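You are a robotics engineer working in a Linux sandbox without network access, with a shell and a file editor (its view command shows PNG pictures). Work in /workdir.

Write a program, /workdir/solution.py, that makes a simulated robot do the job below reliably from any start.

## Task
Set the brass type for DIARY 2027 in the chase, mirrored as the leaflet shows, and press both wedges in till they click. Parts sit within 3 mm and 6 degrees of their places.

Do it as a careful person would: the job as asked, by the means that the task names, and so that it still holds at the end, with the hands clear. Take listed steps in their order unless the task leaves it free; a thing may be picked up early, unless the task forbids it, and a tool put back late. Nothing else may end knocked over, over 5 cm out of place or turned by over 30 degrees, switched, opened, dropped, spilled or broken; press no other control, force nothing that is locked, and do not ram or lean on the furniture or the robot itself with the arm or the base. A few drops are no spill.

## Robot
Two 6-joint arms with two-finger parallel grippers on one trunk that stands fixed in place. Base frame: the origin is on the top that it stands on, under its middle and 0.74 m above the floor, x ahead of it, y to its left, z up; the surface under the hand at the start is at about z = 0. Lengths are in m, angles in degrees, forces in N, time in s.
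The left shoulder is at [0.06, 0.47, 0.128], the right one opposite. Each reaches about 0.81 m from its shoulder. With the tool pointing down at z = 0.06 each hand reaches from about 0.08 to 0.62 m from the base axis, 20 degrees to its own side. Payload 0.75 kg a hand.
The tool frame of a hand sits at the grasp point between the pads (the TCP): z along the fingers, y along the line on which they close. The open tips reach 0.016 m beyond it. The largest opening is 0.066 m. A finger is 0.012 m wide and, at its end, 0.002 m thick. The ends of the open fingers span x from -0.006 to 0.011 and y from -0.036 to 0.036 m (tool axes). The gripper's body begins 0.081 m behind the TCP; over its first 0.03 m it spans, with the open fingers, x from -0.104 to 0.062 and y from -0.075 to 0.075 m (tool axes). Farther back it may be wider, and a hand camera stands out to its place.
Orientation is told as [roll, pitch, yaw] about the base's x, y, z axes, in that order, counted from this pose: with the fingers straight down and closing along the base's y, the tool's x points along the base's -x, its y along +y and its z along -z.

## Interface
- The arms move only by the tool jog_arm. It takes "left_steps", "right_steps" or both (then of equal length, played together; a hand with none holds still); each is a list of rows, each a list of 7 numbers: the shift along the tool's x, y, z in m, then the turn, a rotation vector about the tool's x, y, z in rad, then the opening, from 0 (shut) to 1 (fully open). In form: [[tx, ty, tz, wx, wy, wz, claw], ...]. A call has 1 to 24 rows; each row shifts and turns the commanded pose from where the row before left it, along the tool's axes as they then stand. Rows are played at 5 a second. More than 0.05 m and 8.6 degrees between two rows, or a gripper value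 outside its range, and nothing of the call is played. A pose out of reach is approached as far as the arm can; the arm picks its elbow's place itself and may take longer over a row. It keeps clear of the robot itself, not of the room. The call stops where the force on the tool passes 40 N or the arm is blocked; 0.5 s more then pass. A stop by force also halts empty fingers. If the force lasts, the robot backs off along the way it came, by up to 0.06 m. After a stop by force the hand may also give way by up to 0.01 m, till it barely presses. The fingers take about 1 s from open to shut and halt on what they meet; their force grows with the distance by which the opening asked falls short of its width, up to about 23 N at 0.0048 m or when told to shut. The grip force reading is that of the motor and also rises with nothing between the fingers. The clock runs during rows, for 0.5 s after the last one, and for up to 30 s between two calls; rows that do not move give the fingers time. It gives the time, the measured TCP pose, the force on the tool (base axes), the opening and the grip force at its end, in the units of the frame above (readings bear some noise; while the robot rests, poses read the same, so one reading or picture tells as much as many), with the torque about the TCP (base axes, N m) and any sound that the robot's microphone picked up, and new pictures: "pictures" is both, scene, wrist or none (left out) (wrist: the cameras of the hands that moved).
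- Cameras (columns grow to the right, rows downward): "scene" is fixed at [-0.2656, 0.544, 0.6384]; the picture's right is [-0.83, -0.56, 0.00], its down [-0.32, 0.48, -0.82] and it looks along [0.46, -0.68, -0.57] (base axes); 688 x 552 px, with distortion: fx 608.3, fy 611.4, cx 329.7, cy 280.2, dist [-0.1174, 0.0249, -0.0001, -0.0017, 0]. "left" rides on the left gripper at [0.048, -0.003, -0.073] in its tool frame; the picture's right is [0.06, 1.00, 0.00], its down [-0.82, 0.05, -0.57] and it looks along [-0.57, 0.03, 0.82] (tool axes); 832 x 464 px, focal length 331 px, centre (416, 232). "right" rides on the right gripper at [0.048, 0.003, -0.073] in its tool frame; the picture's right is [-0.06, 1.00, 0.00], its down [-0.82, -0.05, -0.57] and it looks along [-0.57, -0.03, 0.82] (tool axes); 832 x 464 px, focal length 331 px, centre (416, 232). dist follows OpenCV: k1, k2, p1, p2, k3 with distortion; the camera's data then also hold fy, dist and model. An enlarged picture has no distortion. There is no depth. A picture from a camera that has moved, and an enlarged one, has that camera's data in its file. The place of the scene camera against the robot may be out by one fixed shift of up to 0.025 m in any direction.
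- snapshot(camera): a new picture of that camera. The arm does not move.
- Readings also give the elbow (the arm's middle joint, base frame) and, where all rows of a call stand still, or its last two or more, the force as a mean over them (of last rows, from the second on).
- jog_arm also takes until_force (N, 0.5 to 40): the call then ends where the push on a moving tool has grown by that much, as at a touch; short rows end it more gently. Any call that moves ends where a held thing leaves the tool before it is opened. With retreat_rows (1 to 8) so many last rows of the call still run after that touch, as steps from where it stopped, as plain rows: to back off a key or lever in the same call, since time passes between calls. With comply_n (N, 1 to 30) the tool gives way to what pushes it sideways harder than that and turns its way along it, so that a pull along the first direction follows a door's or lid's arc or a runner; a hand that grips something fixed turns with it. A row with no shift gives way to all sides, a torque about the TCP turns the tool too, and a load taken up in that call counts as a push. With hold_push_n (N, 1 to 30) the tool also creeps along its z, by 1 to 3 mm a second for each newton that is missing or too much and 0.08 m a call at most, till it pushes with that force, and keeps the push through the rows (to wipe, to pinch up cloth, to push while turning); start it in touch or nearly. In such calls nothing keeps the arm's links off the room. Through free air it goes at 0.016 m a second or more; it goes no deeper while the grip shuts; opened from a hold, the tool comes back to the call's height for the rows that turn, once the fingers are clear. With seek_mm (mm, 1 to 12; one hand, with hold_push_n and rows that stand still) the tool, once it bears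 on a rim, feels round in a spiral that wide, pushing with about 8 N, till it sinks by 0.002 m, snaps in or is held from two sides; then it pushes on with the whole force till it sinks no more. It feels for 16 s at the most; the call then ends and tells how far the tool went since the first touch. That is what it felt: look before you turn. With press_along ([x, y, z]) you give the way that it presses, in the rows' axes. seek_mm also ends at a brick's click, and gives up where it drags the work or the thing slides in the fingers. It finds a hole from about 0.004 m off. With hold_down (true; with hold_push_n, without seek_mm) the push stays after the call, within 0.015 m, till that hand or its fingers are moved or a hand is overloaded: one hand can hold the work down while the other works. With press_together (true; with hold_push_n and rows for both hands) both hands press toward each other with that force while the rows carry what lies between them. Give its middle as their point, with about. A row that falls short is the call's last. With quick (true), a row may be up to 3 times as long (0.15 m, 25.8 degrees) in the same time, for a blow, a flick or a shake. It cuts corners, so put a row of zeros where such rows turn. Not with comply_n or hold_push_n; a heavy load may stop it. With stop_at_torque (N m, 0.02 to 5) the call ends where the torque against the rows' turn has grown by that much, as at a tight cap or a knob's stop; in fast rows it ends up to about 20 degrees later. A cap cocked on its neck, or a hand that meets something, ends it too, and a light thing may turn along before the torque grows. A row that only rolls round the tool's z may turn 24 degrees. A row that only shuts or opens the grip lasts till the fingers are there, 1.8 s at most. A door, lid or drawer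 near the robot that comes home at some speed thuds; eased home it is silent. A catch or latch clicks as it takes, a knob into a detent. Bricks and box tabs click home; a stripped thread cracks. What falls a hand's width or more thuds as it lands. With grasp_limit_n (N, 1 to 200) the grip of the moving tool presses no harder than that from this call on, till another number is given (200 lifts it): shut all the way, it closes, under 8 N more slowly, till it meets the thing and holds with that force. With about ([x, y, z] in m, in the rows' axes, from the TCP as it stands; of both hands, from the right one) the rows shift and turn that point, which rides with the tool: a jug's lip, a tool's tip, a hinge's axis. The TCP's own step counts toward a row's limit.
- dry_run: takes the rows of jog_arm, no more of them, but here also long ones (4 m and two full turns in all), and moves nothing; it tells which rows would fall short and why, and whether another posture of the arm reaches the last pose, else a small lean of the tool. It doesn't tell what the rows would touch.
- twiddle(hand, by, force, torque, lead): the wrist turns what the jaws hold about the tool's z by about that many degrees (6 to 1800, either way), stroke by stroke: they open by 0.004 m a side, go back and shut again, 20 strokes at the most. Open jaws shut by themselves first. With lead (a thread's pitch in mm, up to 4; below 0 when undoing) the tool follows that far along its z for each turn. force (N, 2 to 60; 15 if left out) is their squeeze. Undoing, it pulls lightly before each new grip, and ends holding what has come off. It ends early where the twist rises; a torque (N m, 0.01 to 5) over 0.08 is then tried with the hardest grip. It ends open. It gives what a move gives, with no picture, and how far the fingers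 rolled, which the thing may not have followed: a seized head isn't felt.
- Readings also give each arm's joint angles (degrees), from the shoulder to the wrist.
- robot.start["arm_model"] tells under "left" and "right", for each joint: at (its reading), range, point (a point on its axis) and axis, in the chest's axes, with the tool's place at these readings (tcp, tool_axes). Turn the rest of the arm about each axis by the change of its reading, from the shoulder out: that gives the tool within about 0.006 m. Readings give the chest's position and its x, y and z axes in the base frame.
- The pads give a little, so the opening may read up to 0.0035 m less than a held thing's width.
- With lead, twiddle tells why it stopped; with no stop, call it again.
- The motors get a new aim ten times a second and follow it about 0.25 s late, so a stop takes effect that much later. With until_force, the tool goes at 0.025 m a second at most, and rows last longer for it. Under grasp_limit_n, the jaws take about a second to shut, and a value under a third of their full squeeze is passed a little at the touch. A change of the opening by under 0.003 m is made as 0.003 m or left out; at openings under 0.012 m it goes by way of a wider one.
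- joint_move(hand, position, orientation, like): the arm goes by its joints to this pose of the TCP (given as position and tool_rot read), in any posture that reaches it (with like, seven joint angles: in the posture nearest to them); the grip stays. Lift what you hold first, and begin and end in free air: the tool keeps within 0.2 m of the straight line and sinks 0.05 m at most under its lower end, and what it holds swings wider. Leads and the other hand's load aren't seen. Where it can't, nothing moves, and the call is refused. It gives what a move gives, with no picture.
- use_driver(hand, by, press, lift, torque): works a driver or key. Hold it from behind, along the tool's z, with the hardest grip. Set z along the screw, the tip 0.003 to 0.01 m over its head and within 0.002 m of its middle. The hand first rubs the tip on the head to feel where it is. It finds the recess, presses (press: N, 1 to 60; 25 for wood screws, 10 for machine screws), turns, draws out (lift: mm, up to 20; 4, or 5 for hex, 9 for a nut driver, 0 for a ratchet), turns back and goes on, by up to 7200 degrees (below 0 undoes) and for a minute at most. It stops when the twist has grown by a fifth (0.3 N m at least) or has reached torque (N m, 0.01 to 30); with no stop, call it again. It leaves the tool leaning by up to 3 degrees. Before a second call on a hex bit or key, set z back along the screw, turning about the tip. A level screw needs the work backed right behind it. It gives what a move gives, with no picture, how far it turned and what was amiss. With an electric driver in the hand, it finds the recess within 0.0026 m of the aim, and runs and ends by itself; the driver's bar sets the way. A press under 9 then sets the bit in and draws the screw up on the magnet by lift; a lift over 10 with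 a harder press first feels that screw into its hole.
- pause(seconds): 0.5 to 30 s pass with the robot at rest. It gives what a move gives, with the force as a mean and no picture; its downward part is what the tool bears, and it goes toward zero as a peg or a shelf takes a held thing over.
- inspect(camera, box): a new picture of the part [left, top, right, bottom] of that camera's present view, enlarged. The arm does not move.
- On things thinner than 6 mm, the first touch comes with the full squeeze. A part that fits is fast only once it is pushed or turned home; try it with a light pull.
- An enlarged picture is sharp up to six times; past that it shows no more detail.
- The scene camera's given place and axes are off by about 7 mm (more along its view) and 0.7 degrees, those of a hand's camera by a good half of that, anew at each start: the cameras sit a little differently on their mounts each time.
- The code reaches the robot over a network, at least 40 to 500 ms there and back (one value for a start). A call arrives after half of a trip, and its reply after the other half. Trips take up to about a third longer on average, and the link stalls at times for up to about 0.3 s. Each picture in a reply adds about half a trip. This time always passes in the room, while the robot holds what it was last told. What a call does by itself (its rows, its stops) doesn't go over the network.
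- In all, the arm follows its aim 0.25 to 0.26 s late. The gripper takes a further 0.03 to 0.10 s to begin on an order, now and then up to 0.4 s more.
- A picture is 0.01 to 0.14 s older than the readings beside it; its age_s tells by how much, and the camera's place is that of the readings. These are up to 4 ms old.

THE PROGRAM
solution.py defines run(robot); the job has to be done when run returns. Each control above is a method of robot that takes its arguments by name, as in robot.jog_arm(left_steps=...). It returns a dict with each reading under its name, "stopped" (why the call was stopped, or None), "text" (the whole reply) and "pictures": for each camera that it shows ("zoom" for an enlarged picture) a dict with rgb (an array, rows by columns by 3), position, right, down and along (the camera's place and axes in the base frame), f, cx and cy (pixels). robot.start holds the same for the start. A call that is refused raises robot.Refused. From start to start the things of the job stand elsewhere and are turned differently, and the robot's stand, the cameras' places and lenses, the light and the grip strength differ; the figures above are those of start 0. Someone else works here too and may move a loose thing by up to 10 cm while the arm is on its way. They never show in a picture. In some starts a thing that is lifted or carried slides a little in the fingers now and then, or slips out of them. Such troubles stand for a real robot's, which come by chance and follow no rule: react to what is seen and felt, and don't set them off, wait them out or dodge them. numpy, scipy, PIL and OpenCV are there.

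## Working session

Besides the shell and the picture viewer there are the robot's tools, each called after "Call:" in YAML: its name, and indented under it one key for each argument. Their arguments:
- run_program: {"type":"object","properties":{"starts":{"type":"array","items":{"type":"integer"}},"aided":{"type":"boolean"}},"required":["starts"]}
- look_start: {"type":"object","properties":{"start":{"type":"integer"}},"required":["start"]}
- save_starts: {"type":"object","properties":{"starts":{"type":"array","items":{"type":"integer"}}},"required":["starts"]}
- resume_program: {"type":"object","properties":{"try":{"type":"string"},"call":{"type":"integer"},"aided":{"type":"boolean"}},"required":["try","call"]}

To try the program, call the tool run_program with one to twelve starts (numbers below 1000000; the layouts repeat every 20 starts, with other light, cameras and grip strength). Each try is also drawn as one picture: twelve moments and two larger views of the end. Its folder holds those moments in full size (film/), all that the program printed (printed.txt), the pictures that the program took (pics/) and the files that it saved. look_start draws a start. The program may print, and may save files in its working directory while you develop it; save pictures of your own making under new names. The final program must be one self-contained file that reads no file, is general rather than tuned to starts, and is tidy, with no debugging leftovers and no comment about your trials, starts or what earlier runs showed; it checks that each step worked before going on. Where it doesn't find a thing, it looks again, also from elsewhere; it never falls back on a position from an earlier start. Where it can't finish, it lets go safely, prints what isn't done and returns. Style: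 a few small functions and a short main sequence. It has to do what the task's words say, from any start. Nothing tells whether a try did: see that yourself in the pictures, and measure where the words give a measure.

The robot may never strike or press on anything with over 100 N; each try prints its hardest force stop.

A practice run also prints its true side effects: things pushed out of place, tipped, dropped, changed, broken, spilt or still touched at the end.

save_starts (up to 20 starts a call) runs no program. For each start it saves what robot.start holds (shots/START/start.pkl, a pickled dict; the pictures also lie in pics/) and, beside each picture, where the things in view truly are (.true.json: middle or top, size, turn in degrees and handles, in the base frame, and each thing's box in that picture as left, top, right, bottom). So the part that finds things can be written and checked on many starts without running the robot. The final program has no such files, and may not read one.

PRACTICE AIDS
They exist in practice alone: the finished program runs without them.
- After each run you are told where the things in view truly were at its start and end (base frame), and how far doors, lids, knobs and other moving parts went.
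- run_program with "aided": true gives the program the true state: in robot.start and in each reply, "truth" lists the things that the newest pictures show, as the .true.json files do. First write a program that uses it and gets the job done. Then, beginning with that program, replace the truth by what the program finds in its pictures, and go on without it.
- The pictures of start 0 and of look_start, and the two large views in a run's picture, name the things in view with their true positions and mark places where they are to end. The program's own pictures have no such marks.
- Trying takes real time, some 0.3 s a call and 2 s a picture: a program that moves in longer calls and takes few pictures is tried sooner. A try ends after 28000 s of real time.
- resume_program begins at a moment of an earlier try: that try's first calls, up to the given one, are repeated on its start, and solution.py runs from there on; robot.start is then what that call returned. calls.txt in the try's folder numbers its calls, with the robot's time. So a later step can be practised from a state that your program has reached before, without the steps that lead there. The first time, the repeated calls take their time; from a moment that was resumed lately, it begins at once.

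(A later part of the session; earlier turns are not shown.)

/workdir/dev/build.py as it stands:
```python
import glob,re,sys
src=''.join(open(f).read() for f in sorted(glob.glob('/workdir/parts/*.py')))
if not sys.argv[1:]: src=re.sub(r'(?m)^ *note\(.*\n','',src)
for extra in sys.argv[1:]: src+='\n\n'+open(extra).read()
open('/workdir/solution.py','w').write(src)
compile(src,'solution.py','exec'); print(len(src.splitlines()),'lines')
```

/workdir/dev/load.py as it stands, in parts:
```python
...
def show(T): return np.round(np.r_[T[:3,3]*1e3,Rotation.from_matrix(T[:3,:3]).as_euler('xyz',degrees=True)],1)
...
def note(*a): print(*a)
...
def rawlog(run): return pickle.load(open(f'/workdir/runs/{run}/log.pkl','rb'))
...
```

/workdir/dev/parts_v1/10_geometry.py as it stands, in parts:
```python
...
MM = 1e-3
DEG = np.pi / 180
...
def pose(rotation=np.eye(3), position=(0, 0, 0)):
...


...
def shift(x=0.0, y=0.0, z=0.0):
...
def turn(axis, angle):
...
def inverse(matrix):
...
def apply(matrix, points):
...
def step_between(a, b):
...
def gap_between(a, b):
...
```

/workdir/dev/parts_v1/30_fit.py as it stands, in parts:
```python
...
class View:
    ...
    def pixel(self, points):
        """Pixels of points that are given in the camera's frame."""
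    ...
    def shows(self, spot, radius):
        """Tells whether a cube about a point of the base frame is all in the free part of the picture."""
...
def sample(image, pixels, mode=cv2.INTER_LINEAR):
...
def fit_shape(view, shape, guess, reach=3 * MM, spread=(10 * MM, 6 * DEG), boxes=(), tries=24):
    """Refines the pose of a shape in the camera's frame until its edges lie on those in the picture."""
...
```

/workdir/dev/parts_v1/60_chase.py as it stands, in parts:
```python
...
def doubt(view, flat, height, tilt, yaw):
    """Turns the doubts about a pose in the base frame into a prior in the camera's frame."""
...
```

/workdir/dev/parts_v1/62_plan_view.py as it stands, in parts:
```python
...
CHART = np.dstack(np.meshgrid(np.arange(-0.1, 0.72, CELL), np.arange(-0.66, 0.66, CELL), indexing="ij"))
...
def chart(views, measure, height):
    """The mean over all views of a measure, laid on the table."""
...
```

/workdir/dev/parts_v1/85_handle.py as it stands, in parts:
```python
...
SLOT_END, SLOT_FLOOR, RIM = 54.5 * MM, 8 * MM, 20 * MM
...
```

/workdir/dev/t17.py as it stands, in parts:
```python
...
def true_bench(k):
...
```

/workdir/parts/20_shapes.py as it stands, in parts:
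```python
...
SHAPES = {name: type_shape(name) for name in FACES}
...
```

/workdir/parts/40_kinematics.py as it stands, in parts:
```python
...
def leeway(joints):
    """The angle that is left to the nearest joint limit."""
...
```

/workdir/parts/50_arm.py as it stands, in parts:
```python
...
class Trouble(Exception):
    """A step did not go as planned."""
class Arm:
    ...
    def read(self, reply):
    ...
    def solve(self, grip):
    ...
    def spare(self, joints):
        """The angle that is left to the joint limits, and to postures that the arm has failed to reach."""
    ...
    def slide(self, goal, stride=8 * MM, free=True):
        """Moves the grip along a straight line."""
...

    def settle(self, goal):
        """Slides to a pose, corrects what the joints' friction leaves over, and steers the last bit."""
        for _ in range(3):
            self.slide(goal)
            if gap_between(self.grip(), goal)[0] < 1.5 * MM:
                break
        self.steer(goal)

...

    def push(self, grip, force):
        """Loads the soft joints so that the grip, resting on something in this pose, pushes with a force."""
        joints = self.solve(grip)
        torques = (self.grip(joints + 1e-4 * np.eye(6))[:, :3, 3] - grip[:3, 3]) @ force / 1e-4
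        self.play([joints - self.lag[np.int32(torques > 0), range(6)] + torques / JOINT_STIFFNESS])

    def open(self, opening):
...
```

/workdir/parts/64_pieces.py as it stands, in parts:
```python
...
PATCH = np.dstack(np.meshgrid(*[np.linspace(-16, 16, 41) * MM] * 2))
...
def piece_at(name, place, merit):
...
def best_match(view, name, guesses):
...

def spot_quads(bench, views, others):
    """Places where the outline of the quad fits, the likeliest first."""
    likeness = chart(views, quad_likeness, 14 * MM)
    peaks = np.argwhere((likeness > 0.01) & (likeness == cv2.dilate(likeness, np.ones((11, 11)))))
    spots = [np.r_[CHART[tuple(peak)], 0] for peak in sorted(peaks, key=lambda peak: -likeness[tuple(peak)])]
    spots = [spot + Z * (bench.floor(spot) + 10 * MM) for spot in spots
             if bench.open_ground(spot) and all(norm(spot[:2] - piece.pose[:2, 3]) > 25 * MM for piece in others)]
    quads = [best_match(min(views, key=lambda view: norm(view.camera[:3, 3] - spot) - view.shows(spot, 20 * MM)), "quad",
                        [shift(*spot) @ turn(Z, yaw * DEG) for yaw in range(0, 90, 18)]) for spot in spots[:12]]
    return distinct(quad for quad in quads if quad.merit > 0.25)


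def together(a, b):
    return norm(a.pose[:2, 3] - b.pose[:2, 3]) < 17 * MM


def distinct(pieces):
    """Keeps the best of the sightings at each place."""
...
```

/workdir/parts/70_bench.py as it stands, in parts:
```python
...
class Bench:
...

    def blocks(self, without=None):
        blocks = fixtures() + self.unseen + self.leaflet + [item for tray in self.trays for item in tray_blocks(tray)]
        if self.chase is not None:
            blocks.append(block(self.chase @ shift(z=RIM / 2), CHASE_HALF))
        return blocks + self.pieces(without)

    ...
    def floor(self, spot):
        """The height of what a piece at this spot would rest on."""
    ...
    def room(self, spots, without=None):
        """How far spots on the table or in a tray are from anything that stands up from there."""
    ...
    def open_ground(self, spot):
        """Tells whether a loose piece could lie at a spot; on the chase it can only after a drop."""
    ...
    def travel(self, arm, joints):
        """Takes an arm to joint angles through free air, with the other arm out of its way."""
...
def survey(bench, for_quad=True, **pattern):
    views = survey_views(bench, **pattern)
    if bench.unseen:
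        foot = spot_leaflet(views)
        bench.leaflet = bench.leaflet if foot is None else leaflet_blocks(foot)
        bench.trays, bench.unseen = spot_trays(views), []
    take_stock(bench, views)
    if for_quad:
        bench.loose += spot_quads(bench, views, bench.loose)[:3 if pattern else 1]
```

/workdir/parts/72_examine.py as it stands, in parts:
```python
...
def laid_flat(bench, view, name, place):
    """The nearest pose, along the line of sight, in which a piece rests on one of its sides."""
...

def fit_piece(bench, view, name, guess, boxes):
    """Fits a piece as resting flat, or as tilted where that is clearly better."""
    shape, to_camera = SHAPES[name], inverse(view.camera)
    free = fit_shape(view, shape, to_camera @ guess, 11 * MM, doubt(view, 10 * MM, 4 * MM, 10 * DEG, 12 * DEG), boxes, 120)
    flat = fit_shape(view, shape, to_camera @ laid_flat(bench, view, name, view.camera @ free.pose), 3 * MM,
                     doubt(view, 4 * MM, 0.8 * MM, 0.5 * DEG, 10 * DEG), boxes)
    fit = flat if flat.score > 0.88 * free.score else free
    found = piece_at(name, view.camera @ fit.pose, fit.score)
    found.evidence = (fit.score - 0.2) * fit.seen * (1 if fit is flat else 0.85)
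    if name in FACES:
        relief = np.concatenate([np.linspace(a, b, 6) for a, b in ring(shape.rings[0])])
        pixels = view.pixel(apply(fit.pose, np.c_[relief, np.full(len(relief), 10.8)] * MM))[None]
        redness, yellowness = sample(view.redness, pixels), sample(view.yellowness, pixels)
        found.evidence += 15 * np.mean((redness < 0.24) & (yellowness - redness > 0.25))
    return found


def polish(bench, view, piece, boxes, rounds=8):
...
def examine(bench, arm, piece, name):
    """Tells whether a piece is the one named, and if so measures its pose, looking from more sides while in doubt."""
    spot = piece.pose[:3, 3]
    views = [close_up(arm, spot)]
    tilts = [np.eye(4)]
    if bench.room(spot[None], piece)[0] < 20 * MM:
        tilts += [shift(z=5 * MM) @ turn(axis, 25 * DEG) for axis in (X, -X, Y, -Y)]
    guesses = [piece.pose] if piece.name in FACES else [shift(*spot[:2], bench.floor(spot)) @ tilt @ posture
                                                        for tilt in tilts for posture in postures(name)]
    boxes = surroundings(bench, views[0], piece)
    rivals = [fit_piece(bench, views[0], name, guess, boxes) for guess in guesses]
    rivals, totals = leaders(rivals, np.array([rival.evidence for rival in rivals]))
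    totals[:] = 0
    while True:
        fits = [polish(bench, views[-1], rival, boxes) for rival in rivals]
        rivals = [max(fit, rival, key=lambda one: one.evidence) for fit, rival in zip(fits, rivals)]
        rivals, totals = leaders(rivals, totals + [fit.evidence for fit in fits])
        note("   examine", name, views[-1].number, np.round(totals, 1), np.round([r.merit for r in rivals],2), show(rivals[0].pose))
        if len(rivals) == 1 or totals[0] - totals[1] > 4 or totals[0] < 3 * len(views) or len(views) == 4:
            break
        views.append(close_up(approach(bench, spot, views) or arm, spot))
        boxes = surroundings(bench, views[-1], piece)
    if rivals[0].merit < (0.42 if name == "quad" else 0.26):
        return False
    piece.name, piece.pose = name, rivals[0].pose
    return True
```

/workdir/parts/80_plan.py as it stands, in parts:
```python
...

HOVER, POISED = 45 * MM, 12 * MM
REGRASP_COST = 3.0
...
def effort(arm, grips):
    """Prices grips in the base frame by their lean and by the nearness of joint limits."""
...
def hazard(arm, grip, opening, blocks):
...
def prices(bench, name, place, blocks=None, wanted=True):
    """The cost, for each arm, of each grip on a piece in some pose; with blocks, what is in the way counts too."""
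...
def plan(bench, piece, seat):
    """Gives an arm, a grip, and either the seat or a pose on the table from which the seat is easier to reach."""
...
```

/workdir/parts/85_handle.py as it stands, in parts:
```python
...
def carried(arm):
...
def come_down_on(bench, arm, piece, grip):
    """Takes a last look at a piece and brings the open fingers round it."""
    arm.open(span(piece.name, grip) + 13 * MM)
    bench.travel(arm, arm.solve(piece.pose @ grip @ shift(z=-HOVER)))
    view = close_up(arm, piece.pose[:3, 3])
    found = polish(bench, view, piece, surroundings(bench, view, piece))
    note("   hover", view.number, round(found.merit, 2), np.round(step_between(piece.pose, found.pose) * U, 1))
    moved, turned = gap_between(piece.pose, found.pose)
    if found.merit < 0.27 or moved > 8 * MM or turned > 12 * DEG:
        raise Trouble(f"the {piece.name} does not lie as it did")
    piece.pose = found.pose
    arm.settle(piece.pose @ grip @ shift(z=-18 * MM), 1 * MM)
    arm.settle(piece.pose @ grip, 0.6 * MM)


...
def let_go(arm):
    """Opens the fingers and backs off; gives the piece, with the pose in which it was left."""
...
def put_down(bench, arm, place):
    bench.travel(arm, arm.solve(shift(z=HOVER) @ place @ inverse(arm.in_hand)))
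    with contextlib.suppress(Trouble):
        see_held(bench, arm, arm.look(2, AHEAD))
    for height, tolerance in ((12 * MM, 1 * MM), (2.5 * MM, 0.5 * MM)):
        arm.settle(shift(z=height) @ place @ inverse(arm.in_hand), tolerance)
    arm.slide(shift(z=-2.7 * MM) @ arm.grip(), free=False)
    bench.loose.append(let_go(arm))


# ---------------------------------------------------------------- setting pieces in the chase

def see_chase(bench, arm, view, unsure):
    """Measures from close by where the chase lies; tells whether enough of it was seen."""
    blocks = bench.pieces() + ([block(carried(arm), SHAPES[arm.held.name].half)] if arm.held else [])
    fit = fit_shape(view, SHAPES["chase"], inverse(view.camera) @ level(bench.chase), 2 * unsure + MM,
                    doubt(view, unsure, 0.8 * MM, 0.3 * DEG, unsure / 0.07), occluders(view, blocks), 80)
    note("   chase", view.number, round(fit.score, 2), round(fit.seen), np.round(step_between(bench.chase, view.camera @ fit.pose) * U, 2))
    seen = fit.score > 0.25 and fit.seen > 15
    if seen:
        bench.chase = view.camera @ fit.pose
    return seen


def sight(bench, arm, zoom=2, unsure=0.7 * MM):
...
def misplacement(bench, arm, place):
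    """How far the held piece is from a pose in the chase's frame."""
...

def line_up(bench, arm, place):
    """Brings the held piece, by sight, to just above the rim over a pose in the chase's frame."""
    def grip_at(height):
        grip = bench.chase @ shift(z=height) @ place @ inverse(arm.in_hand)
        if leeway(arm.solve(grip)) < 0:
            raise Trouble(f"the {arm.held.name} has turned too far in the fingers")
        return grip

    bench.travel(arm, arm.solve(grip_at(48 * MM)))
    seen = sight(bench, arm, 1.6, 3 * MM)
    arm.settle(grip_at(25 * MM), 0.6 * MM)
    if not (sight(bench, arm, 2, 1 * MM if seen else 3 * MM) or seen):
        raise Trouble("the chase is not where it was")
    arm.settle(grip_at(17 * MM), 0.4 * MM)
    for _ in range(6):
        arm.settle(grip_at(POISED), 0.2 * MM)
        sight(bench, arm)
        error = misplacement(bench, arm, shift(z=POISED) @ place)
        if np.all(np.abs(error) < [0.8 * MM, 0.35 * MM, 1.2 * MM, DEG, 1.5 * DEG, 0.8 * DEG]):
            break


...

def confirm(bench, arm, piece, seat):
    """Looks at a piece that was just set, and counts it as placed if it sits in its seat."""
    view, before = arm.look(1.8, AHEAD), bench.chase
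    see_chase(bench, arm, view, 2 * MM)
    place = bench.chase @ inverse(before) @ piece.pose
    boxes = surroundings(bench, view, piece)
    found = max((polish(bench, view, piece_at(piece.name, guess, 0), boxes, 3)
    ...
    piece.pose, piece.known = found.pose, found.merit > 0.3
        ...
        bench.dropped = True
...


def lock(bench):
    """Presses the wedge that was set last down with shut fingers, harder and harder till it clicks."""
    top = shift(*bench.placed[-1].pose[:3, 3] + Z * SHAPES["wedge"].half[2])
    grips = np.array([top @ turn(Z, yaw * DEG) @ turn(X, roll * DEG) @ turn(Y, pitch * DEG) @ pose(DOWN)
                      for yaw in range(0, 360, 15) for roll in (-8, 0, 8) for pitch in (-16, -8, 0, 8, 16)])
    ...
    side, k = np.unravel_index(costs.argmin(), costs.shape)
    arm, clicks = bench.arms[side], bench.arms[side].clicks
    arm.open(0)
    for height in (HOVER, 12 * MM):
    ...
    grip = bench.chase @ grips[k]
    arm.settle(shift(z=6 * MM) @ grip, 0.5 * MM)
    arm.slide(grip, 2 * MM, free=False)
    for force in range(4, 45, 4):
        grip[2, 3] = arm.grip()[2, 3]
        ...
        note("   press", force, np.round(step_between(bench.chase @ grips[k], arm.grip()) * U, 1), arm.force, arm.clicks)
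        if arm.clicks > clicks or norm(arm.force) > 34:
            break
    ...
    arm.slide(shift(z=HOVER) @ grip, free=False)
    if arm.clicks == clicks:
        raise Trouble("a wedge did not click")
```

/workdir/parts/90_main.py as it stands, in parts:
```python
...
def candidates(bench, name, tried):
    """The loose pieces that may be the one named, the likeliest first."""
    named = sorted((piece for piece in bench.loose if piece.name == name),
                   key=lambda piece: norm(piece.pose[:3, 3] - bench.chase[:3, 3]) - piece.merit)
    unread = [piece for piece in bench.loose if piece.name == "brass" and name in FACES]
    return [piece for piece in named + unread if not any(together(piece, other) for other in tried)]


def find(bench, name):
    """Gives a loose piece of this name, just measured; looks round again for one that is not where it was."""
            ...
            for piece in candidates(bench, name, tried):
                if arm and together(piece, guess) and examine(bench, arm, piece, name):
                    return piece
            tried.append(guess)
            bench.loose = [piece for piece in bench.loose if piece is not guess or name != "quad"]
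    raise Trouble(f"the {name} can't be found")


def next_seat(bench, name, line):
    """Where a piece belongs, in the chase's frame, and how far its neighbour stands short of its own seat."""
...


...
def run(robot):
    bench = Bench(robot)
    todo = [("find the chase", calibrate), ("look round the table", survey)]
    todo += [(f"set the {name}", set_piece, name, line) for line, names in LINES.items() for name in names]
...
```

View /workdir/pics/a.png

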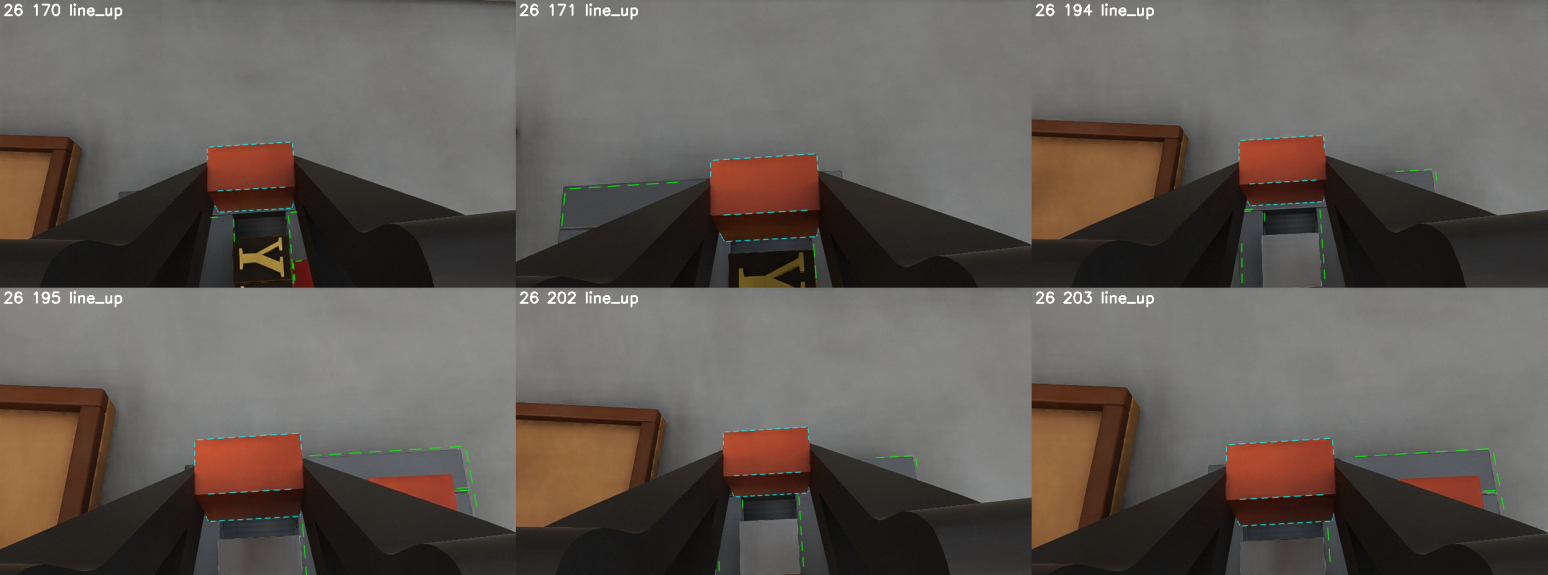

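```bash
cd /workdir; cp -r parts dev/parts_v2; python - <<'E'
import re
def sub(f,a,b):
    s=open(f).read(); assert s.count(a)==1,(f,a,s.count(a)); open(f,'w').write(s.replace(a,b))
def between(f,a,b,new):
    s=open(f).read(); i=s.index(a); j=s.index(b,i); open(f,'w').write(s[:i]+new+s[j:])
between('parts/50_arm.py','    def settle(','    def push(','''    def settle(self, goal, tolerance=1.2 * MM):
        """Slides to a pose and corrects what the joints' friction leaves over."""
        for _ in range(5):
            self.slide(goal)
            if norm(step_between(self.grip(), goal) * [1, 1, 0.7, 0.02, 0.02, 0.03]) < tolerance:
                break

''')
f='parts/85_handle.py'
sub(f,'''    arm.settle(piece.pose @ grip @ shift(z=-18 * MM), 1 * MM)
    arm.settle(piece.pose @ grip, 0.6 * MM)
''','''    arm.settle(piece.pose @ grip @ shift(z=-18 * MM), 2 * MM)
    arm.settle(piece.pose @ grip)
''')
sub(f,'''    for height, tolerance in ((12 * MM, 1 * MM), (2.5 * MM, 0.5 * MM)):
        arm.settle(shift(z=height) @ place @ inverse(arm.in_hand), tolerance)
    arm.slide(shift(z=-2.7 * MM) @ arm.grip(), free=False)
''','''    arm.settle(shift(z=8 * MM) @ place @ inverse(arm.in_hand), 2 * MM)
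    arm.slide(shift(z=-0.5 * MM) @ place @ inverse(arm.in_hand), 2 * MM, free=False)
''')
sub(f,'fit.seen > 15','fit.seen > 9')
between(f,'def line_up(','def confirm(','''def cocked(place, side, aside, height, tilt=TILT):
    """A pose over a place in a slot, with the piece's edge on one side raised and the piece shifted that way."""
    foot = shift(*place[:2, 3], SLOT_FLOOR)
    return shift(0, side * aside, height) @ foot @ turn(X, side * tilt) @ inverse(foot) @ place


def grip_for(bench, arm, place):
    """The grip's pose that puts the held piece at a pose in the chase's frame."""
    grip = bench.chase @ place @ inverse(arm.in_hand)
    if leeway(arm.solve(grip)) < -1 * DEG:
        raise Trouble(f"the {arm.held.name} has turned too far in the fingers")
    return grip


def easier_side(bench, arm, seat):
    def cost(side):
        grip = bench.chase @ cocked(seat, side, ASIDE, POISED) @ inverse(arm.in_hand)
        return effort(arm, grip[None])[0] + hazard(arm, grip, arm.width, bench.blocks()), -arm.spare(arm.solve(grip))

    return min((1, -1), key=cost)


def line_up(bench, arm, place):
    """Brings the held piece, by sight, to just above the rim over a pose in the chase's frame."""
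    bench.travel(arm, arm.solve(grip_for(bench, arm, shift(z=48 * MM) @ place)))
    seen = sight(bench, arm, 1.6, 3 * MM)
    arm.settle(grip_for(bench, arm, shift(z=28 * MM) @ place), 2 * MM)
    if not (sight(bench, arm, 2, 1 * MM if seen else 3 * MM) or seen):
        raise Trouble("the chase is not where it was")
    for _ in range(3):
        arm.settle(grip_for(bench, arm, shift(z=POISED) @ place))
        sight(bench, arm)
        error = misplacement(bench, arm, shift(z=POISED) @ place)
        if np.all(np.abs(error) < [1.5 * MM, 1.5 * MM, 2 * MM, 1.5 * DEG, 1.5 * DEG, 1.2 * DEG]):
            break


def lower(bench, arm, place, side, height):
    """Dips the piece's low edge into the slot, moves it up to the wall, and rights it on the way down."""
    def move(*where):
        arm.slide(grip_for(bench, arm, cocked(place, side, *where)), 1.5 * MM, free=False)
        note("   lower", side, np.round(np.array(where[:2]) * 1e3, 1), np.round(step_between(place, inverse(bench.chase) @ carried(arm)) * U, 1), arm.force)

    move(ASIDE, 8 * MM)
    for aside, level in np.array([(-1.5, 6.5), (-2.5, 4.5), (-4.5, 3.5)]) * MM:
        move(aside, level)
        if misplacement(bench, arm, place)[2] < 6.5 * MM:
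            break
    else:
        return False
    move(0, height, 0)
    sight(bench, arm)
    error = misplacement(bench, arm, shift(z=height) @ place)
    return error[2] < 4 * MM and abs(error[1]) < 2.5 * MM and norm(error[3:]) < 12 * DEG


def slide_home(bench, arm, seat):
    for beyond in np.array([1, 2.5, 4]) * MM:
        arm.slide(grip_for(bench, arm, shift(beyond, 0, 0.7 * MM) @ seat), 1.5 * MM, free=False)
        if misplacement(bench, arm, seat)[0] > -0.6 * MM:
            break


def insert(bench, arm, seat, room):
    """Lowers the held piece a little short of its seat, elsewhere at each attempt, and slides it home."""
    wedge, side = arm.held.name == "wedge", easier_side(bench, arm, seat)
    arm.held.earlier_clicks = bench.clicks()
    for gap in np.array([1, 2, 0]) * MM if wedge else room + np.array([4, 6.5, 3]) * MM:
        line_up(bench, arm, cocked(shift(-gap) @ seat, side, ASIDE, 0))
        if lower(bench, arm, shift(-gap) @ seat, side, 3 * MM if wedge else 1 * MM):
            break
        arm.slide(shift(z=HOVER) @ arm.grip(), free=False)
    else:
        raise Trouble(f"the {arm.held.name} does not go into its slot")
    if not wedge:
        slide_home(bench, arm, seat)
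    piece = let_go(arm)
    bench.loose.append(piece)
    confirm(bench, arm, piece, seat)


''')
sub(f,'''    top = shift(*bench.placed[-1].pose[:3, 3] + Z * SHAPES["wedge"].half[2])
''','''    wedge = bench.placed[-1]
    if bench.clicks() > wedge.earlier_clicks:
        return
    top = shift(*wedge.pose[:3, 3] + Z * SHAPES["wedge"].half[2])
''')
sub(f,'''    arm, clicks = bench.arms[side], bench.arms[side].clicks
''','''    arm = bench.arms[side]
''')
sub(f,'arm.settle(shift(z=6 * MM) @ grip, 0.5 * MM)','arm.settle(shift(z=7 * MM) @ grip)')
sub(f,'    arm.slide(grip, 2 * MM, free=False)\n','    arm.slide(shift(z=1.5 * MM) @ grip, 2 * MM, free=False)\n')
sub(f,'if arm.clicks > clicks or norm','if bench.clicks() > wedge.earlier_clicks or norm')
sub(f,'    if arm.clicks == clicks:\n','    if bench.clicks() == wedge.earlier_clicks:\n')
sub(f,'# ---------------------------------------------------------------- setting pieces in the chase\n','''# ---------------------------------------------------------------- setting pieces in the chase

TILT, ASIDE = 7 * DEG, 4 * MM

''')
sub('parts/80_plan.py','HOVER, POISED = 45 * MM, 12 * MM','HOVER, POISED = 45 * MM, 15 * MM')
sub('parts/70_bench.py','''    def blocks(self, without=None):''','''    def clicks(self):
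        return sum(arm.clicks for arm in self.arms)

    def blocks(self, without=None):''')
f='parts/72_examine.py'
between(f,'def fit_piece(','    found = piece_at(name, view.camera @ fit.pose','''def may_lean(bench, place):
    """Tells whether anything stands near enough to a piece to prop it up."""
    itself = min(bench.loose, key=lambda piece: gap_between(piece.pose, place)[0], default=None)
    return bench.room(place[None, :3, 3], itself)[0] < 19 * MM


def fit_piece(bench, view, name, guess, boxes):
    """Fits a piece as resting flat, or as leaning on something where that is clearly better."""
    shape, to_camera = SHAPES[name], inverse(view.camera)
    free = fit_shape(view, shape, to_camera @ guess, 11 * MM, doubt(view, 10 * MM, 4 * MM, 10 * DEG, 12 * DEG), boxes, 120)
    flat = fit_shape(view, shape, to_camera @ laid_flat(bench, view, name, view.camera @ free.pose), 3 * MM,
                     doubt(view, 4 * MM, 2 * MM, 0.5 * DEG, 10 * DEG), boxes)
    fit = free if flat.score < 0.88 * free.score and may_lean(bench, view.camera @ free.pose) else flat
''')
sub(f,'''        found.evidence += 15 * np.mean((redness < 0.24) & (yellowness - redness > 0.25))
''','''        found.evidence += 15 * np.mean((redness < 0.24) & (yellowness - redness > 0.25))
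    if name == "quad" and not grey_on_top(view, found.pose):
        found.merit = found.evidence = 0
''')
sub(f,'    if bench.room(spot[None], piece)[0] < 20 * MM:\n','    if may_lean(bench, piece.pose):\n')
sub(f,'''    if rivals[0].merit < (0.42 if name == "quad" else 0.26):''','''    if rivals[0].merit < (0.42 if name == "quad" else 0.26) or not bench.open_ground(rivals[0].pose[:3, 3]):''')
f='parts/64_pieces.py'
between(f,'def spot_quads(','def together(','''def grey_on_top(view, place):
    spots = place[:3, 3] + [(x, y, 10 * MM) for x, y in PATCH[12:29:2, 12:29:2].reshape(-1, 2)]
    pixels = view.pixel(apply(inverse(view.camera), spots))[None]
    free = sample(view.free, pixels, cv2.INTER_NEAREST) > 0
    return sample(np.float32(view.grey), pixels)[free].sum() >= 0.8 * free.sum()


def spot_quads(bench, views, others):
    """Places where the outline of the quad fits, the likeliest first."""
    likeness = chart(views, quad_likeness, 14 * MM)
    peaks = np.argwhere((likeness > 0.01) & (likeness == cv2.dilate(likeness, np.ones((11, 11)))))
    spots = [np.r_[CHART[tuple(peak)], 0] for peak in sorted(peaks, key=lambda peak: -likeness[tuple(peak)])]
    spots = [spot + Z * (bench.floor(spot) + 10 * MM) for spot in spots
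             if bench.open_ground(spot) and all(norm(spot[:2] - piece.pose[:2, 3]) > 25 * MM for piece in others)]
    quads = []
    for spot in spots[:12]:
        view = min(views, key=lambda view: norm(view.camera[:3, 3] - spot) - view.shows(spot, 20 * MM))
        quad = best_match(view, "quad", [shift(*spot) @ turn(Z, yaw * DEG) for yaw in range(0, 90, 18)])
        if quad.merit > 0.25 and grey_on_top(view, quad.pose) and bench.open_ground(quad.pose[:3, 3]):
            quads.append(quad)
    return distinct(quads)


''')
sub('parts/70_bench.py','[:3 if pattern else 1]','[:3]')
f='parts/90_main.py'
sub(f,'''                if arm and together(piece, guess) and examine(bench, arm, piece, name):
                    return piece
''','''                if arm and together(piece, guess) and examine(bench, arm, piece, name):
                    bench.loose = [other for other in bench.loose if other is piece or not other.name == name == "quad"]
                    return piece
''')
sub(f,'''def next_seat(''','''def look_round(bench):
    """Lists what lies on the table; the grey quad is hard to tell from afar, so it is made sure of at once."""
    survey(bench)
    with contextlib.suppress(Trouble):
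        find(bench, "quad")


def next_seat(''')
sub(f,'("look round the table", survey)','("look round the table", look_round)')
E
python dev/build.py dev/logging.inc; grep -n "key=lambda piece: norm(piece.pose" parts/90_main.py; time python dev/t17.py 2 16
```

```text
1705 lines
11:                   key=lambda piece: norm(piece.pose[:3, 3] - bench.chase[:3, 3]) - piece.merit)
2 D:l5 I:l0 A:l0 R:l5 Y:l0 2:l5 0:l0 2:l20 7:l5 quad:l5 wedge:l0>(0.35,0.27)l45 wedge:l40/50 7 s
16 D:l0 I:l0 A:l0 R:l0 Y:l0 2:r20 0:l0 2:l5 7:r30 quad:l15 wedge:FAIL wedge:l40/50 8 s
real	0m16.672s
user	0m16.339s
sys	0m0.130s
```

```bash
cd /workdir; python - <<'E'
s=open('parts/90_main.py').read()
a='''    named = sorted((piece for piece in bench.loose if piece.name == name),
                   key=lambda piece: norm(piece.pose[:3, 3] - bench.chase[:3, 3]) - piece.merit)
'''
assert a in s
open('parts/90_main.py','w').write(s.replace(a,'''    named = sorted((piece for piece in bench.loose if piece.name == name), key=lambda piece: -piece.merit)
'''))
E
cat > dev/t24.py <<'E'
exec(open('/workdir/dev/t17.py').read().split("if __name__")[0])
L=rawlog('013_start36'); b=true_bench(16); b.leaflet=L[-1]['leaflet']; print([show(x.pose) for x in b.leaflet])
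for p in b.loose: print(p.name,show(p.pose))
for p in b.loose:
    if p.name=='wedge':
        t=prices(b,'wedge',p.pose,b.blocks(p)); print(np.isfinite(t).sum(1),t.min(), np.isfinite(prices(b,'wedge',p.pose)).sum(1))
        try: m=plan(b,p,shift(-.047,.023,.023)); print(m.arm.name, m.stop is None)
        except Trouble as e: print(e)
E
python dev/t24.py; python dev/build.py dev/logging.inc
```

```text
[array([671.5, 126.9, 113.2,   0. ,  27. ,  -0.6]), array([703.3, 126.6,  50. ,   0. ,   0. ,  -0.6])]
D [336. 173.  12.   0.   0.  83.]
I [512. 354.  12.   0.   0.   3.]
A [322. 433.  20.   0.   0. 102.]
R [ 425.  147.   12.    0.    0. -168.]
Y [ 337.   52.   12.    0.    0. -163.]
2 [ 218. -237.   12.    0.    0.  -49.]
0 [380.  92.  12.   0.   0. 179.]
2 [240. -68.  12.   0.   0.  37.]
7 [ 573. -223.   12.    0.    0. -129.]
quad [406. -27.  18.   0.   0. -99.]
wedge [ 501.  157.    7. -169.  -90.    0.]
wedge [414.  31.   7. -76. -90.   0.]
6 [337. -66.  20.   0.   0. -90.]
E [399. 359.  20.   0.   0. -96.]
[45  0] 0.10676174289548386 [50  0]
left False
[40 23] 0.16556913238065085 [45 29]
left True
1704 lines
```

Call:
run_program:
  starts: [36,37,22,43,44,45,47,51]

```text
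start 36: the program ran to its end; ended at 1309 s after 611 calls; force stops 0; side effects: none; picture: runs/018_start36/film.png
truly, at the start (base frame, m): type chase middle [0.21, 0.115, 0.01], turned -162.0 degrees; type letter d middle [0.336, 0.173, 0.012], turned 83.0 degrees; type letter i middle [0.512, 0.354, 0.012], turned 3.0 degrees; type letter a middle [0.322, 0.433, 0.02], turned 102.0 degrees; type letter r middle [0.425, 0.147, 0.012], turned -168.0 degrees; type letter y middle [0.337, 0.052, 0.012], turned -163.0 degrees; type figure two middle [0.218, -0.237, 0.012], turned -49.0 degrees; type figure nought middle [0.38, 0.092, 0.012], turned 179.0 degrees; type figure seven middle [0.573, -0.223, 0.012], turned -129.0 degrees; blank quad middle [0.406, -0.027, 0.018], turned -99.0 degrees; locking wedge middle [0.501, 0.157, 0.007], turned -169.0 degrees; locking wedge middle [0.414, 0.031, 0.007], turned -76.0 degrees; type figure six middle [0.337, -0.066, 0.02], turned -90.0 degrees; figure galley middle [0.375, -0.13, 0.007], turned -90.0 degrees; type letter e middle [0.399, 0.359, 0.02], turned -96.0 degrees; letter galley middle [0.375, 0.39, 0.007], turned -97.0 degrees
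truly, at the end (base frame, m): type chase middle [0.21, 0.115, 0.01], turned -162.0 degrees; type letter d middle [0.175, 0.079, 0.022], turned -162.0 degrees; type letter i middle [0.19, 0.084, 0.022], turned -162.0 degrees; type letter a middle [0.206, 0.089, 0.022], turned -162.0 degrees; type letter r middle [0.226, 0.096, 0.022], turned -162.0 degrees; type letter y middle [0.245, 0.103, 0.022], turned -161.0 degrees; type figure nought middle [0.176, 0.128, 0.022], turned 18.0 degrees; type figure seven middle [0.21, 0.139, 0.022], turned -162.0 degrees; blank quad middle [0.229, 0.146, 0.02], turned 18.0 degrees; locking wedge middle [0.248, 0.152, 0.023], turned 18.0 degrees; locking wedge middle [0.262, 0.108, 0.023], turned -162.0 degrees; type letter p middle [0.347, 0.475, 0.02], turned -94.0 degrees; letter galley middle [0.375, 0.39, 0.007], turned -97.0 degrees; type letter e middle [0.399, 0.359, 0.02], turned -96.0 degrees; figure galley middle [0.374, -0.127, 0.007], turned -90.0 degrees; type figure six middle [0.336, -0.064, 0.02], turned -90.0 degrees
placed 12 clicks [2, 0]

start 37: the program ran to its end; ended at 1227 s after 609 calls; force stops 0; side effects: none; picture: runs/018_start37/film.png
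truly, at the start (base frame, m): type chase middle [0.241, -0.034, 0.01], turned -93.0 degrees; type letter d middle [0.131, 0.099, 0.012], turned -19.0 degrees; type letter i middle [0.458, 0.287, 0.012], turned 85.0 degrees; type letter a middle [0.451, 0.181, 0.012], turned 45.0 degrees; type letter r middle [0.326, -0.044, 0.012], turned -157.0 degrees; type letter y middle [0.506, 0.228, 0.012], turned 108.0 degrees; type figure two middle [0.408, -0.1, 0.012], turned 120.0 degrees; type figure nought middle [0.123, -0.149, 0.012], turned -102.0 degrees; type figure two middle [0.217, -0.212, 0.012], turned 41.0 degrees; type figure seven middle [0.493, -0.324, 0.012], turned -4.0 degrees; blank quad middle [0.24, -0.324, 0.015], turned -84.0 degrees; locking wedge middle [0.088, -0.006, 0.007], turned 83.0 degrees; locking wedge middle [0.384, -0.039, 0.007], turned -42.0 degrees; type letter e middle [0.353, 0.183, 0.02], turned -89.0 degrees; letter galley middle [0.325, 0.21, 0.007], turned -90.0 degrees; type figure six middle [0.287, -0.216, 0.02], turned -90.0 degrees
truly, at the end (base frame, m): type chase middle [0.241, -0.034, 0.01], turned -93.0 degrees; type letter d middle [0.262, -0.08, 0.022], turned -93.0 degrees; type letter i middle [0.263, -0.064, 0.022], turned 87.0 degrees; type letter a middle [0.264, -0.048, 0.022], turned -93.0 degrees; type letter r middle [0.265, -0.026, 0.022], turned -92.0 degrees; type letter y middle [0.266, -0.006, 0.022], turned -92.0 degrees; type figure two middle [0.218, -0.044, 0.022], turned -92.0 degrees; type figure nought middle [0.217, -0.062, 0.022], turned -92.0 degrees; type figure two middle [0.216, -0.079, 0.022], turned -93.0 degrees; type figure seven middle [0.219, -0.026, 0.022], turned -93.0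 degrees; blank quad middle [0.219, -0.005, 0.02], turned -93.0 degrees; locking wedge middle [0.221, 0.014, 0.023], turned 87.0 degrees; locking wedge middle [0.267, 0.012, 0.023], turned 88.0 degrees; type letter p middle [0.287, 0.291, 0.02], turned -87.0 degrees; figure galley middle [0.325, -0.28, 0.007], turned -90.0 degrees; type figure six middle [0.287, -0.216, 0.02], turned -90.0 degrees
Trouble: the wedge does not sit in its place
Trouble: the wedge does not lie as it did
placed 12 clicks [2, 0]

start 22: the program ran to its end; ended at 991 s after 539 calls; force stops 0; side effects: none; picture: runs/018_start22/film.png
truly, at the start (base frame, m): type chase middle [0.254, 0.128, 0.01], turned -88.0 degrees; type letter d middle [0.216, 0.51, 0.012], turned -43.0 degrees; type letter i middle [0.361, 0.447, 0.02], turned -121.0 degrees; type letter a middle [0.378, 0.518, 0.012], turned -41.0 degrees; type letter r middle [0.551, 0.4, 0.012], turned -152.0 degrees; type letter y middle [0.363, 0.398, 0.02], turned 83.0 degrees; type figure two middle [0.452, 0.027, 0.012], turned 149.0 degrees; type figure nought middle [0.241, 0.0, 0.016], turned 42.0 degrees; type figure two middle [0.449, -0.031, 0.012], turned 129.0 degrees; type figure seven middle [0.16, -0.083, 0.012], turned -152.0 degrees; blank quad middle [0.327, -0.032, 0.018], turned -172.0 degrees; locking wedge middle [0.42, 0.086, 0.007], turned -145.0 degrees; locking wedge middle [0.36, 0.112, 0.007], turned -13.0 degrees; type letter e middle [0.341, 0.321, 0.02], turned -91.0 degrees; type letter p middle [0.28, 0.432, 0.02], turned -90.0 degrees; letter galley middle [0.314, 0.349, 0.007], turned -93.0 degrees
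truly, at the end (base frame, m): type chase middle [0.255, 0.127, 0.01], turned -88.0 degrees; type letter d middle [0.279, 0.084, 0.022], turned -88.0 degrees; type letter i middle [0.279, 0.1, 0.022], turned 92.0 degrees; type letter a middle [0.278, 0.116, 0.022], turned -88.0 degrees; type letter r middle [0.277, 0.137, 0.022], turned -88.0 degrees; type letter y middle [0.276, 0.157, 0.022], turned -88.0 degrees; type figure two middle [0.233, 0.081, 0.022], turned -88.0 degrees; type figure nought middle [0.233, 0.098, 0.022], turned -88.0 degrees; type figure two middle [0.232, 0.116, 0.022], turned -88.0 degrees; type figure seven middle [0.231, 0.133, 0.022], turned -88.0 degrees; blank quad middle [0.23, 0.155, 0.02], turned -88.0 degrees; locking wedge middle [0.276, 0.175, 0.023], turned 92.0 degrees; locking wedge middle [0.23, 0.174, 0.023], turned 92.0 degrees; type letter p middle [0.28, 0.431, 0.02], turned -90.0 degrees; letter galley middle [0.314, 0.349, 0.007], turned -93.0 degrees; type letter e middle [0.341, 0.321, 0.02], turned -91.0 degrees
placed 12 clicks [2, 0]

start 43: the program ran to its end; ended at 1482 s after 721 calls; force stops 0; side effects: none; picture: runs/018_start43/film.png
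truly, at the start (base frame, m): type chase middle [0.236, 0.064, 0.01], turned -75.0 degrees; type letter d middle [0.409, 0.027, 0.012], turned 176.0 degrees; type letter i middle [0.097, 0.08, 0.012], turned -121.0 degrees; type letter a middle [0.297, 0.226, 0.02], turned -172.0 degrees; type letter r middle [0.073, 0.346, 0.012], turned -179.0 degrees; type letter y middle [0.371, 0.238, 0.02], turned -2.0 degrees; type figure two middle [0.449, -0.051, 0.012], turned 98.0 degrees; type figure nought middle [0.192, -0.073, 0.012], turned 58.0 degrees; type figure two middle [0.348, -0.361, 0.012], turned -32.0 degrees; type figure seven middle [0.332, -0.282, 0.02], turned -104.0 degrees; blank quad middle [0.446, -0.137, 0.01], turned -84.0 degrees; locking wedge middle [0.452, 0.302, 0.007], turned 10.0 degrees; locking wedge middle [0.367, 0.119, 0.007], turned -57.0 degrees; type figure six middle [0.287, -0.116, 0.02], turned -90.0 degrees; figure galley middle [0.325, -0.18, 0.007], turned -90.0 degrees; type letter e middle [0.35, 0.274, 0.02], turned -90.0 degrees
truly, at the end (base frame, m): type chase middle [0.236, 0.063, 0.01], turned -75.0 degrees; type letter d middle [0.27, 0.027, 0.022], turned -75.0 degrees; type letter i middle [0.266, 0.043, 0.022], turned 105.0 degrees; type letter a middle [0.261, 0.058, 0.022], turned -75.0 degrees; type letter r middle [0.256, 0.078, 0.022], turned -75.0 degrees; type letter y middle [0.25, 0.098, 0.022], turned -75.0 degrees; type figure two middle [0.226, 0.013, 0.022], turned -75.0 degrees; type figure nought middle [0.221, 0.03, 0.022], turned 105.0 degrees; type figure two middle [0.216, 0.047, 0.022], turned -75.0 degrees; type figure seven middle [0.212, 0.064, 0.022], turned -75.0 degrees; blank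 quad middle [0.206, 0.084, 0.02], turned -75.0 degrees; locking wedge middle [0.201, 0.103, 0.023], turned -75.0 degrees; locking wedge middle [0.245, 0.115, 0.023], turned -75.0 degrees; type letter p middle [0.287, 0.384, 0.02], turned -89.0 degrees; letter galley middle [0.323, 0.302, 0.007], turned -91.0 degrees; type letter e middle [0.35, 0.274, 0.02], turned -90.0 degrees
Trouble: the right arm did not get there: stopped in row 8 (right hand): the held thing left the tool; the commanded pose is now the measured one
Trouble: the right arm did not get there: stopped in row 6 (right hand): the held thing left the tool; the commanded pose is now the measured one
placed 12 clicks [2, 0]

start 44: the program ran to its end; ended at 914 s after 524 calls; force stops 0; side effects: none; picture: runs/018_start44/film.png
truly, at the start (base frame, m): type chase middle [0.158, 0.027, 0.01], turned 164.0 degrees; type letter d middle [0.224, 0.138, 0.012], turned 85.0 degrees; type letter i middle [0.185, 0.172, 0.012], turned 160.0 degrees; type letter a middle [0.139, 0.231, 0.012], turned -120.0 degrees; type letter r middle [0.24, 0.245, 0.02], turned 153.0 degrees; type letter y middle [0.284, 0.145, 0.012], turned -84.0 degrees; type figure two middle [0.137, -0.111, 0.012], turned 161.0 degrees; type figure nought middle [0.291, -0.155, 0.02], turned 113.0 degrees; type figure two middle [0.35, 0.144, 0.012], turned -84.0 degrees; type figure seven middle [0.289, -0.001, 0.012], turned -173.0 degrees; blank quad middle [0.387, 0.029, 0.01], turned 72.0 degrees; locking wedge middle [0.286, 0.071, 0.007], turned -107.0 degrees; locking wedge middle [0.402, -0.137, 0.007], turned 71.0 degrees; type figure six middle [0.237, -0.116, 0.02], turned -90.0 degrees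; figure galley middle [0.275, -0.18, 0.007], turned -90.0 degrees; leaflet middle [0.547, 0.129, 0.133], turned -92.0 degrees
truly, at the end (base frame, m): type chase middle [0.157, 0.027, 0.01], turned 164.0 degrees; type letter d middle [0.109, 0.017, 0.022], turned 164.0 degrees; type letter i middle [0.124, 0.012, 0.022], turned 164.0 degrees; type letter a middle [0.14, 0.008, 0.022], turned 164.0 degrees; type letter r middle [0.16, 0.002, 0.022], turned 164.0 degrees; type letter y middle [0.18, -0.003, 0.022], turned 164.0 degrees; type figure two middle [0.12, 0.062, 0.022], turned 164.0 degrees; type figure nought middle [0.137, 0.057, 0.022], turned -16.0 degrees; type figure two middle [0.154, 0.052, 0.022], turned 164.0 degrees; type figure seven middle [0.17, 0.047, 0.022], turned 164.0 degrees; blank quad middle [0.19, 0.041, 0.02], turned -16.0 degrees; locking wedge middle [0.209, 0.036, 0.023], turned 164.0 degrees; locking wedge middle [0.197, -0.009, 0.023], turned -17.0 degrees; type letter p middle [0.237, 0.412, 0.02], turned -74.0 degrees; letter galley middle [0.293, 0.342, 0.007], turned -77.0 degrees; type letter e middle [0.326, 0.322, 0.02], turned -76.0 degrees
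placed 12 clicks [1, 1]

start 45: the program ran to its end; ended at 2139 s after 1069 calls; force stops 0; side effects: none; picture: runs/018_start45/film.png
truly, at the start (base frame, m): type chase middle [0.31, 0.015, 0.01], turned -90.0 degrees; type letter d middle [0.18, 0.046, 0.012], turned 35.0 degrees; type letter i middle [0.328, 0.402, 0.02], turned 38.0 degrees; type letter a middle [0.383, 0.131, 0.012], turned 104.0 degrees; type letter r middle [0.488, -0.019, 0.012], turned 25.0 degrees; type letter y middle [0.406, 0.007, 0.012], turned 86.0 degrees; type figure two middle [0.16, -0.064, 0.012], turned -81.0 degrees; type figure nought middle [0.498, -0.264, 0.012], turned -25.0 degrees; type figure two middle [0.436, -0.055, 0.012], turned 15.0 degrees; type figure seven middle [0.169, -0.127, 0.012], turned 152.0 degrees; blank quad middle [0.416, -0.189, 0.018], turned -76.0 degrees; locking wedge middle [0.468, 0.05, 0.007], turned 45.0 degrees; locking wedge middle [0.49, -0.161, 0.007], turned -110.0 degrees; type figure six middle [0.337, -0.166, 0.02], turned -90.0 degrees; figure galley middle [0.375, -0.23, 0.007], turned -90.0 degrees; type letter e middle [0.342, 0.275, 0.02], turned -93.0 degrees
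truly, at the end (base frame, m): type chase middle [0.31, 0.015, 0.01], turned -90.0 degrees; type letter d middle [0.333, -0.029, 0.022], turned -90.0 degrees; type letter i middle [0.333, -0.013, 0.022], turned 90.0 degrees; type letter a middle [0.333, 0.003, 0.022], turned -90.0 degrees; type letter r middle [0.333, 0.024, 0.022], turned -90.0 degrees; type letter y middle [0.333, 0.044, 0.022], turned -90.0 degrees; type figure two middle [0.287, -0.031, 0.022], turned -90.0 degrees; type figure nought middle [0.287, -0.013, 0.022], turned 90.0 degrees; type figure two middle [0.287, 0.004, 0.022], turned -90.0 degrees; type figure seven middle [0.287, 0.022, 0.022], turned -90.0 degrees; blank quad middle [0.287, 0.042, 0.02], turned -90.0 degrees; locking wedge middle [0.47, 0.051, 0.007], turned 45.0 degrees; locking wedge middle [0.333, 0.062, 0.023], turned 90.0 degrees; type letter p middle [0.284, 0.388, 0.02], turned -92.0 degrees; letter galley middle [0.316, 0.304, 0.007], turned -95.0 degrees; type letter e middle [0.342, 0.275, 0.02], turned -93.0 degrees
Trouble: the left arm did not get there: stopped in row 15 (left hand): the held thing left the tool; the commanded pose is now the measured one
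Trouble: the right arm did not get there: stopped in row 8 (right hand): the held thing left the tool; the commanded pose is now the measured one
Trouble: the R can't be found
Trouble: no hand can take the R where it lies
Trouble: the right arm did not get there: stopped in row 6 (right hand): the held thing left the tool; the commanded pose is now the measured one
Trouble: the chase is not where it was
Trouble: the right hand's camera does not find the chase
Trouble: the chase is not where it was
Trouble: the chase is not where it was
Trouble: the chase is not where it was
Trouble: the chase is not where it was
Trouble: the chase is not where it was
Not done: set the lower wedge, press the lower wedge
placed 11 clicks [1, 0]

start 47: the program ran to its end; ended at 1243 s after 585 calls; force stops 0; side effects: none; picture: runs/018_start47/film.png
truly, at the start (base frame, m): type chase middle [0.198, -0.096, 0.01], turned -94.0 degrees; type letter d middle [0.376, -0.001, 0.012], turned -173.0 degrees; type letter i middle [0.299, -0.002, 0.012], turned 74.0 degrees; type letter a middle [0.105, 0.013, 0.012], turned 27.0 degrees; type letter r middle [0.34, -0.143, 0.012], turned -139.0 degrees; type letter y middle [0.165, 0.114, 0.012], turned 21.0 degrees; type figure two middle [0.089, -0.156, 0.012], turned -53.0 degrees; type figure nought middle [0.234, -0.458, 0.012], turned -65.0 degrees; type figure two middle [0.043, -0.341, 0.012], turned 28.0 degrees; type figure seven middle [0.031, -0.193, 0.012], turned 174.0 degrees; blank quad middle [0.365, -0.508, 0.01], turned 21.0 degrees; locking wedge middle [0.394, 0.077, 0.007], turned -83.0 degrees; locking wedge middle [0.4, -0.122, 0.007], turned 40.0 degrees; figure galley middle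 [0.294, -0.322, 0.007], turned -95.0 degrees; type figure six middle [0.261, -0.255, 0.02], turned -95.0 degrees; type letter p middle [0.237, 0.241, 0.02], turned -87.0 degrees
truly, at the end (base frame, m): type chase middle [0.198, -0.096, 0.01], turned -94.0 degrees; type letter d middle [0.217, -0.141, 0.022], turned -94.0 degrees; type letter i middle [0.219, -0.125, 0.022], turned 86.0 degrees; type letter a middle [0.22, -0.109, 0.022], turned -94.0 degrees; type letter r middle [0.222, -0.088, 0.022], turned -94.0 degrees; type letter y middle [0.224, -0.068, 0.022], turned -94.0 degrees; type figure two middle [0.171, -0.139, 0.022], turned -94.0 degrees; type figure nought middle [0.173, -0.122, 0.022], turned 86.0 degrees; type figure two middle [0.174, -0.104, 0.022], turned -94.0 degrees; type figure seven middle [0.175, -0.087, 0.022], turned -95.0 degrees; blank quad middle [0.177, -0.066, 0.02], turned 85.0 degrees; locking wedge middle [0.225, -0.05, 0.023], turned 86.0 degrees; locking wedge middle [0.179, -0.047, 0.023], turned 85.0 degrees; figure galley middle [0.294, -0.322, 0.007], turned -95.0 degrees; type figure six middle [0.261, -0.255, 0.02], turned -95.0 degrees; type letter p middle [0.237, 0.241, 0.02], turned -87.0 degrees
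Trouble: the right arm did not get there: out of reach
placed 12 clicks [0, 2]

start 51: the program ran to its end; ended at 1455 s after 635 calls; force stops 0; side effects: none; picture: runs/018_start51/film.png
truly, at the start (base frame, m): type chase middle [0.187, 0.049, 0.01], turned -128.0 degrees; type letter d middle [0.491, 0.27, 0.012], turned -6.0 degrees; type letter i middle [0.479, 0.099, 0.012], turned 2.0 degrees; type letter a middle [0.246, 0.24, 0.012], turned -136.0 degrees; type letter r middle [0.471, 0.192, 0.012], turned -150.0 degrees; type letter y middle [0.32, 0.188, 0.012], turned -179.0 degrees; type figure two middle [0.325, 0.072, 0.012], turned 145.0 degrees; type figure nought middle [0.374, 0.046, 0.012], turned -128.0 degrees; type figure two middle [0.42, -0.029, 0.02], turned -153.0 degrees; type figure seven middle [0.145, -0.184, 0.012], turned -85.0 degrees; blank quad middle [0.254, -0.146, 0.01], turned 88.0 degrees; locking wedge middle [0.526, 0.381, 0.007], turned 69.0 degrees; locking wedge middle [0.496, -0.156, 0.007], turned -120.0 degrees; type figure six middle [0.337, -0.066, 0.02], turned -90.0 degrees; figure galley middle [0.375, -0.13, 0.007], turned -90.0 degrees; type letter e middle [0.403, 0.333, 0.02], turned -89.0 degrees
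truly, at the end (base frame, m): type chase middle [0.187, 0.048, 0.01], turned -129.0 degrees; type letter d middle [0.177, -0.001, 0.022], turned -129.0 degrees; type letter i middle [0.187, 0.012, 0.022], turned -129.0 degrees; type letter a middle [0.197, 0.024, 0.022], turned -129.0 degrees; type letter r middle [0.21, 0.041, 0.022], turned -129.0 degrees; type letter y middle [0.223, 0.057, 0.022], turned -129.0 degrees; type figure two middle [0.162, 0.054, 0.022], turned -129.0 degrees; type figure nought middle [0.151, 0.041, 0.022], turned -129.0 degrees; type figure two middle [0.14, 0.027, 0.022], turned -129.0 degrees; type figure seven middle [0.173, 0.068, 0.022], turned -129.0 degrees; blank quad middle [0.186, 0.084, 0.02], turned -129.0 degrees; locking wedge middle [0.199, 0.1, 0.023], turned 51.0 degrees; locking wedge middle [0.234, 0.071, 0.023], turned 51.0 degrees; type letter p middle [0.337, 0.441, 0.02], turned -87.0 degrees; letter galley middle [0.375, 0.36, 0.007], turned -90.0 degrees; type letter e middle [0.403, 0.333, 0.02], turned -89.0 degrees
Trouble: the fingers did not close on the R
placed 12 clicks [2, 0]
```

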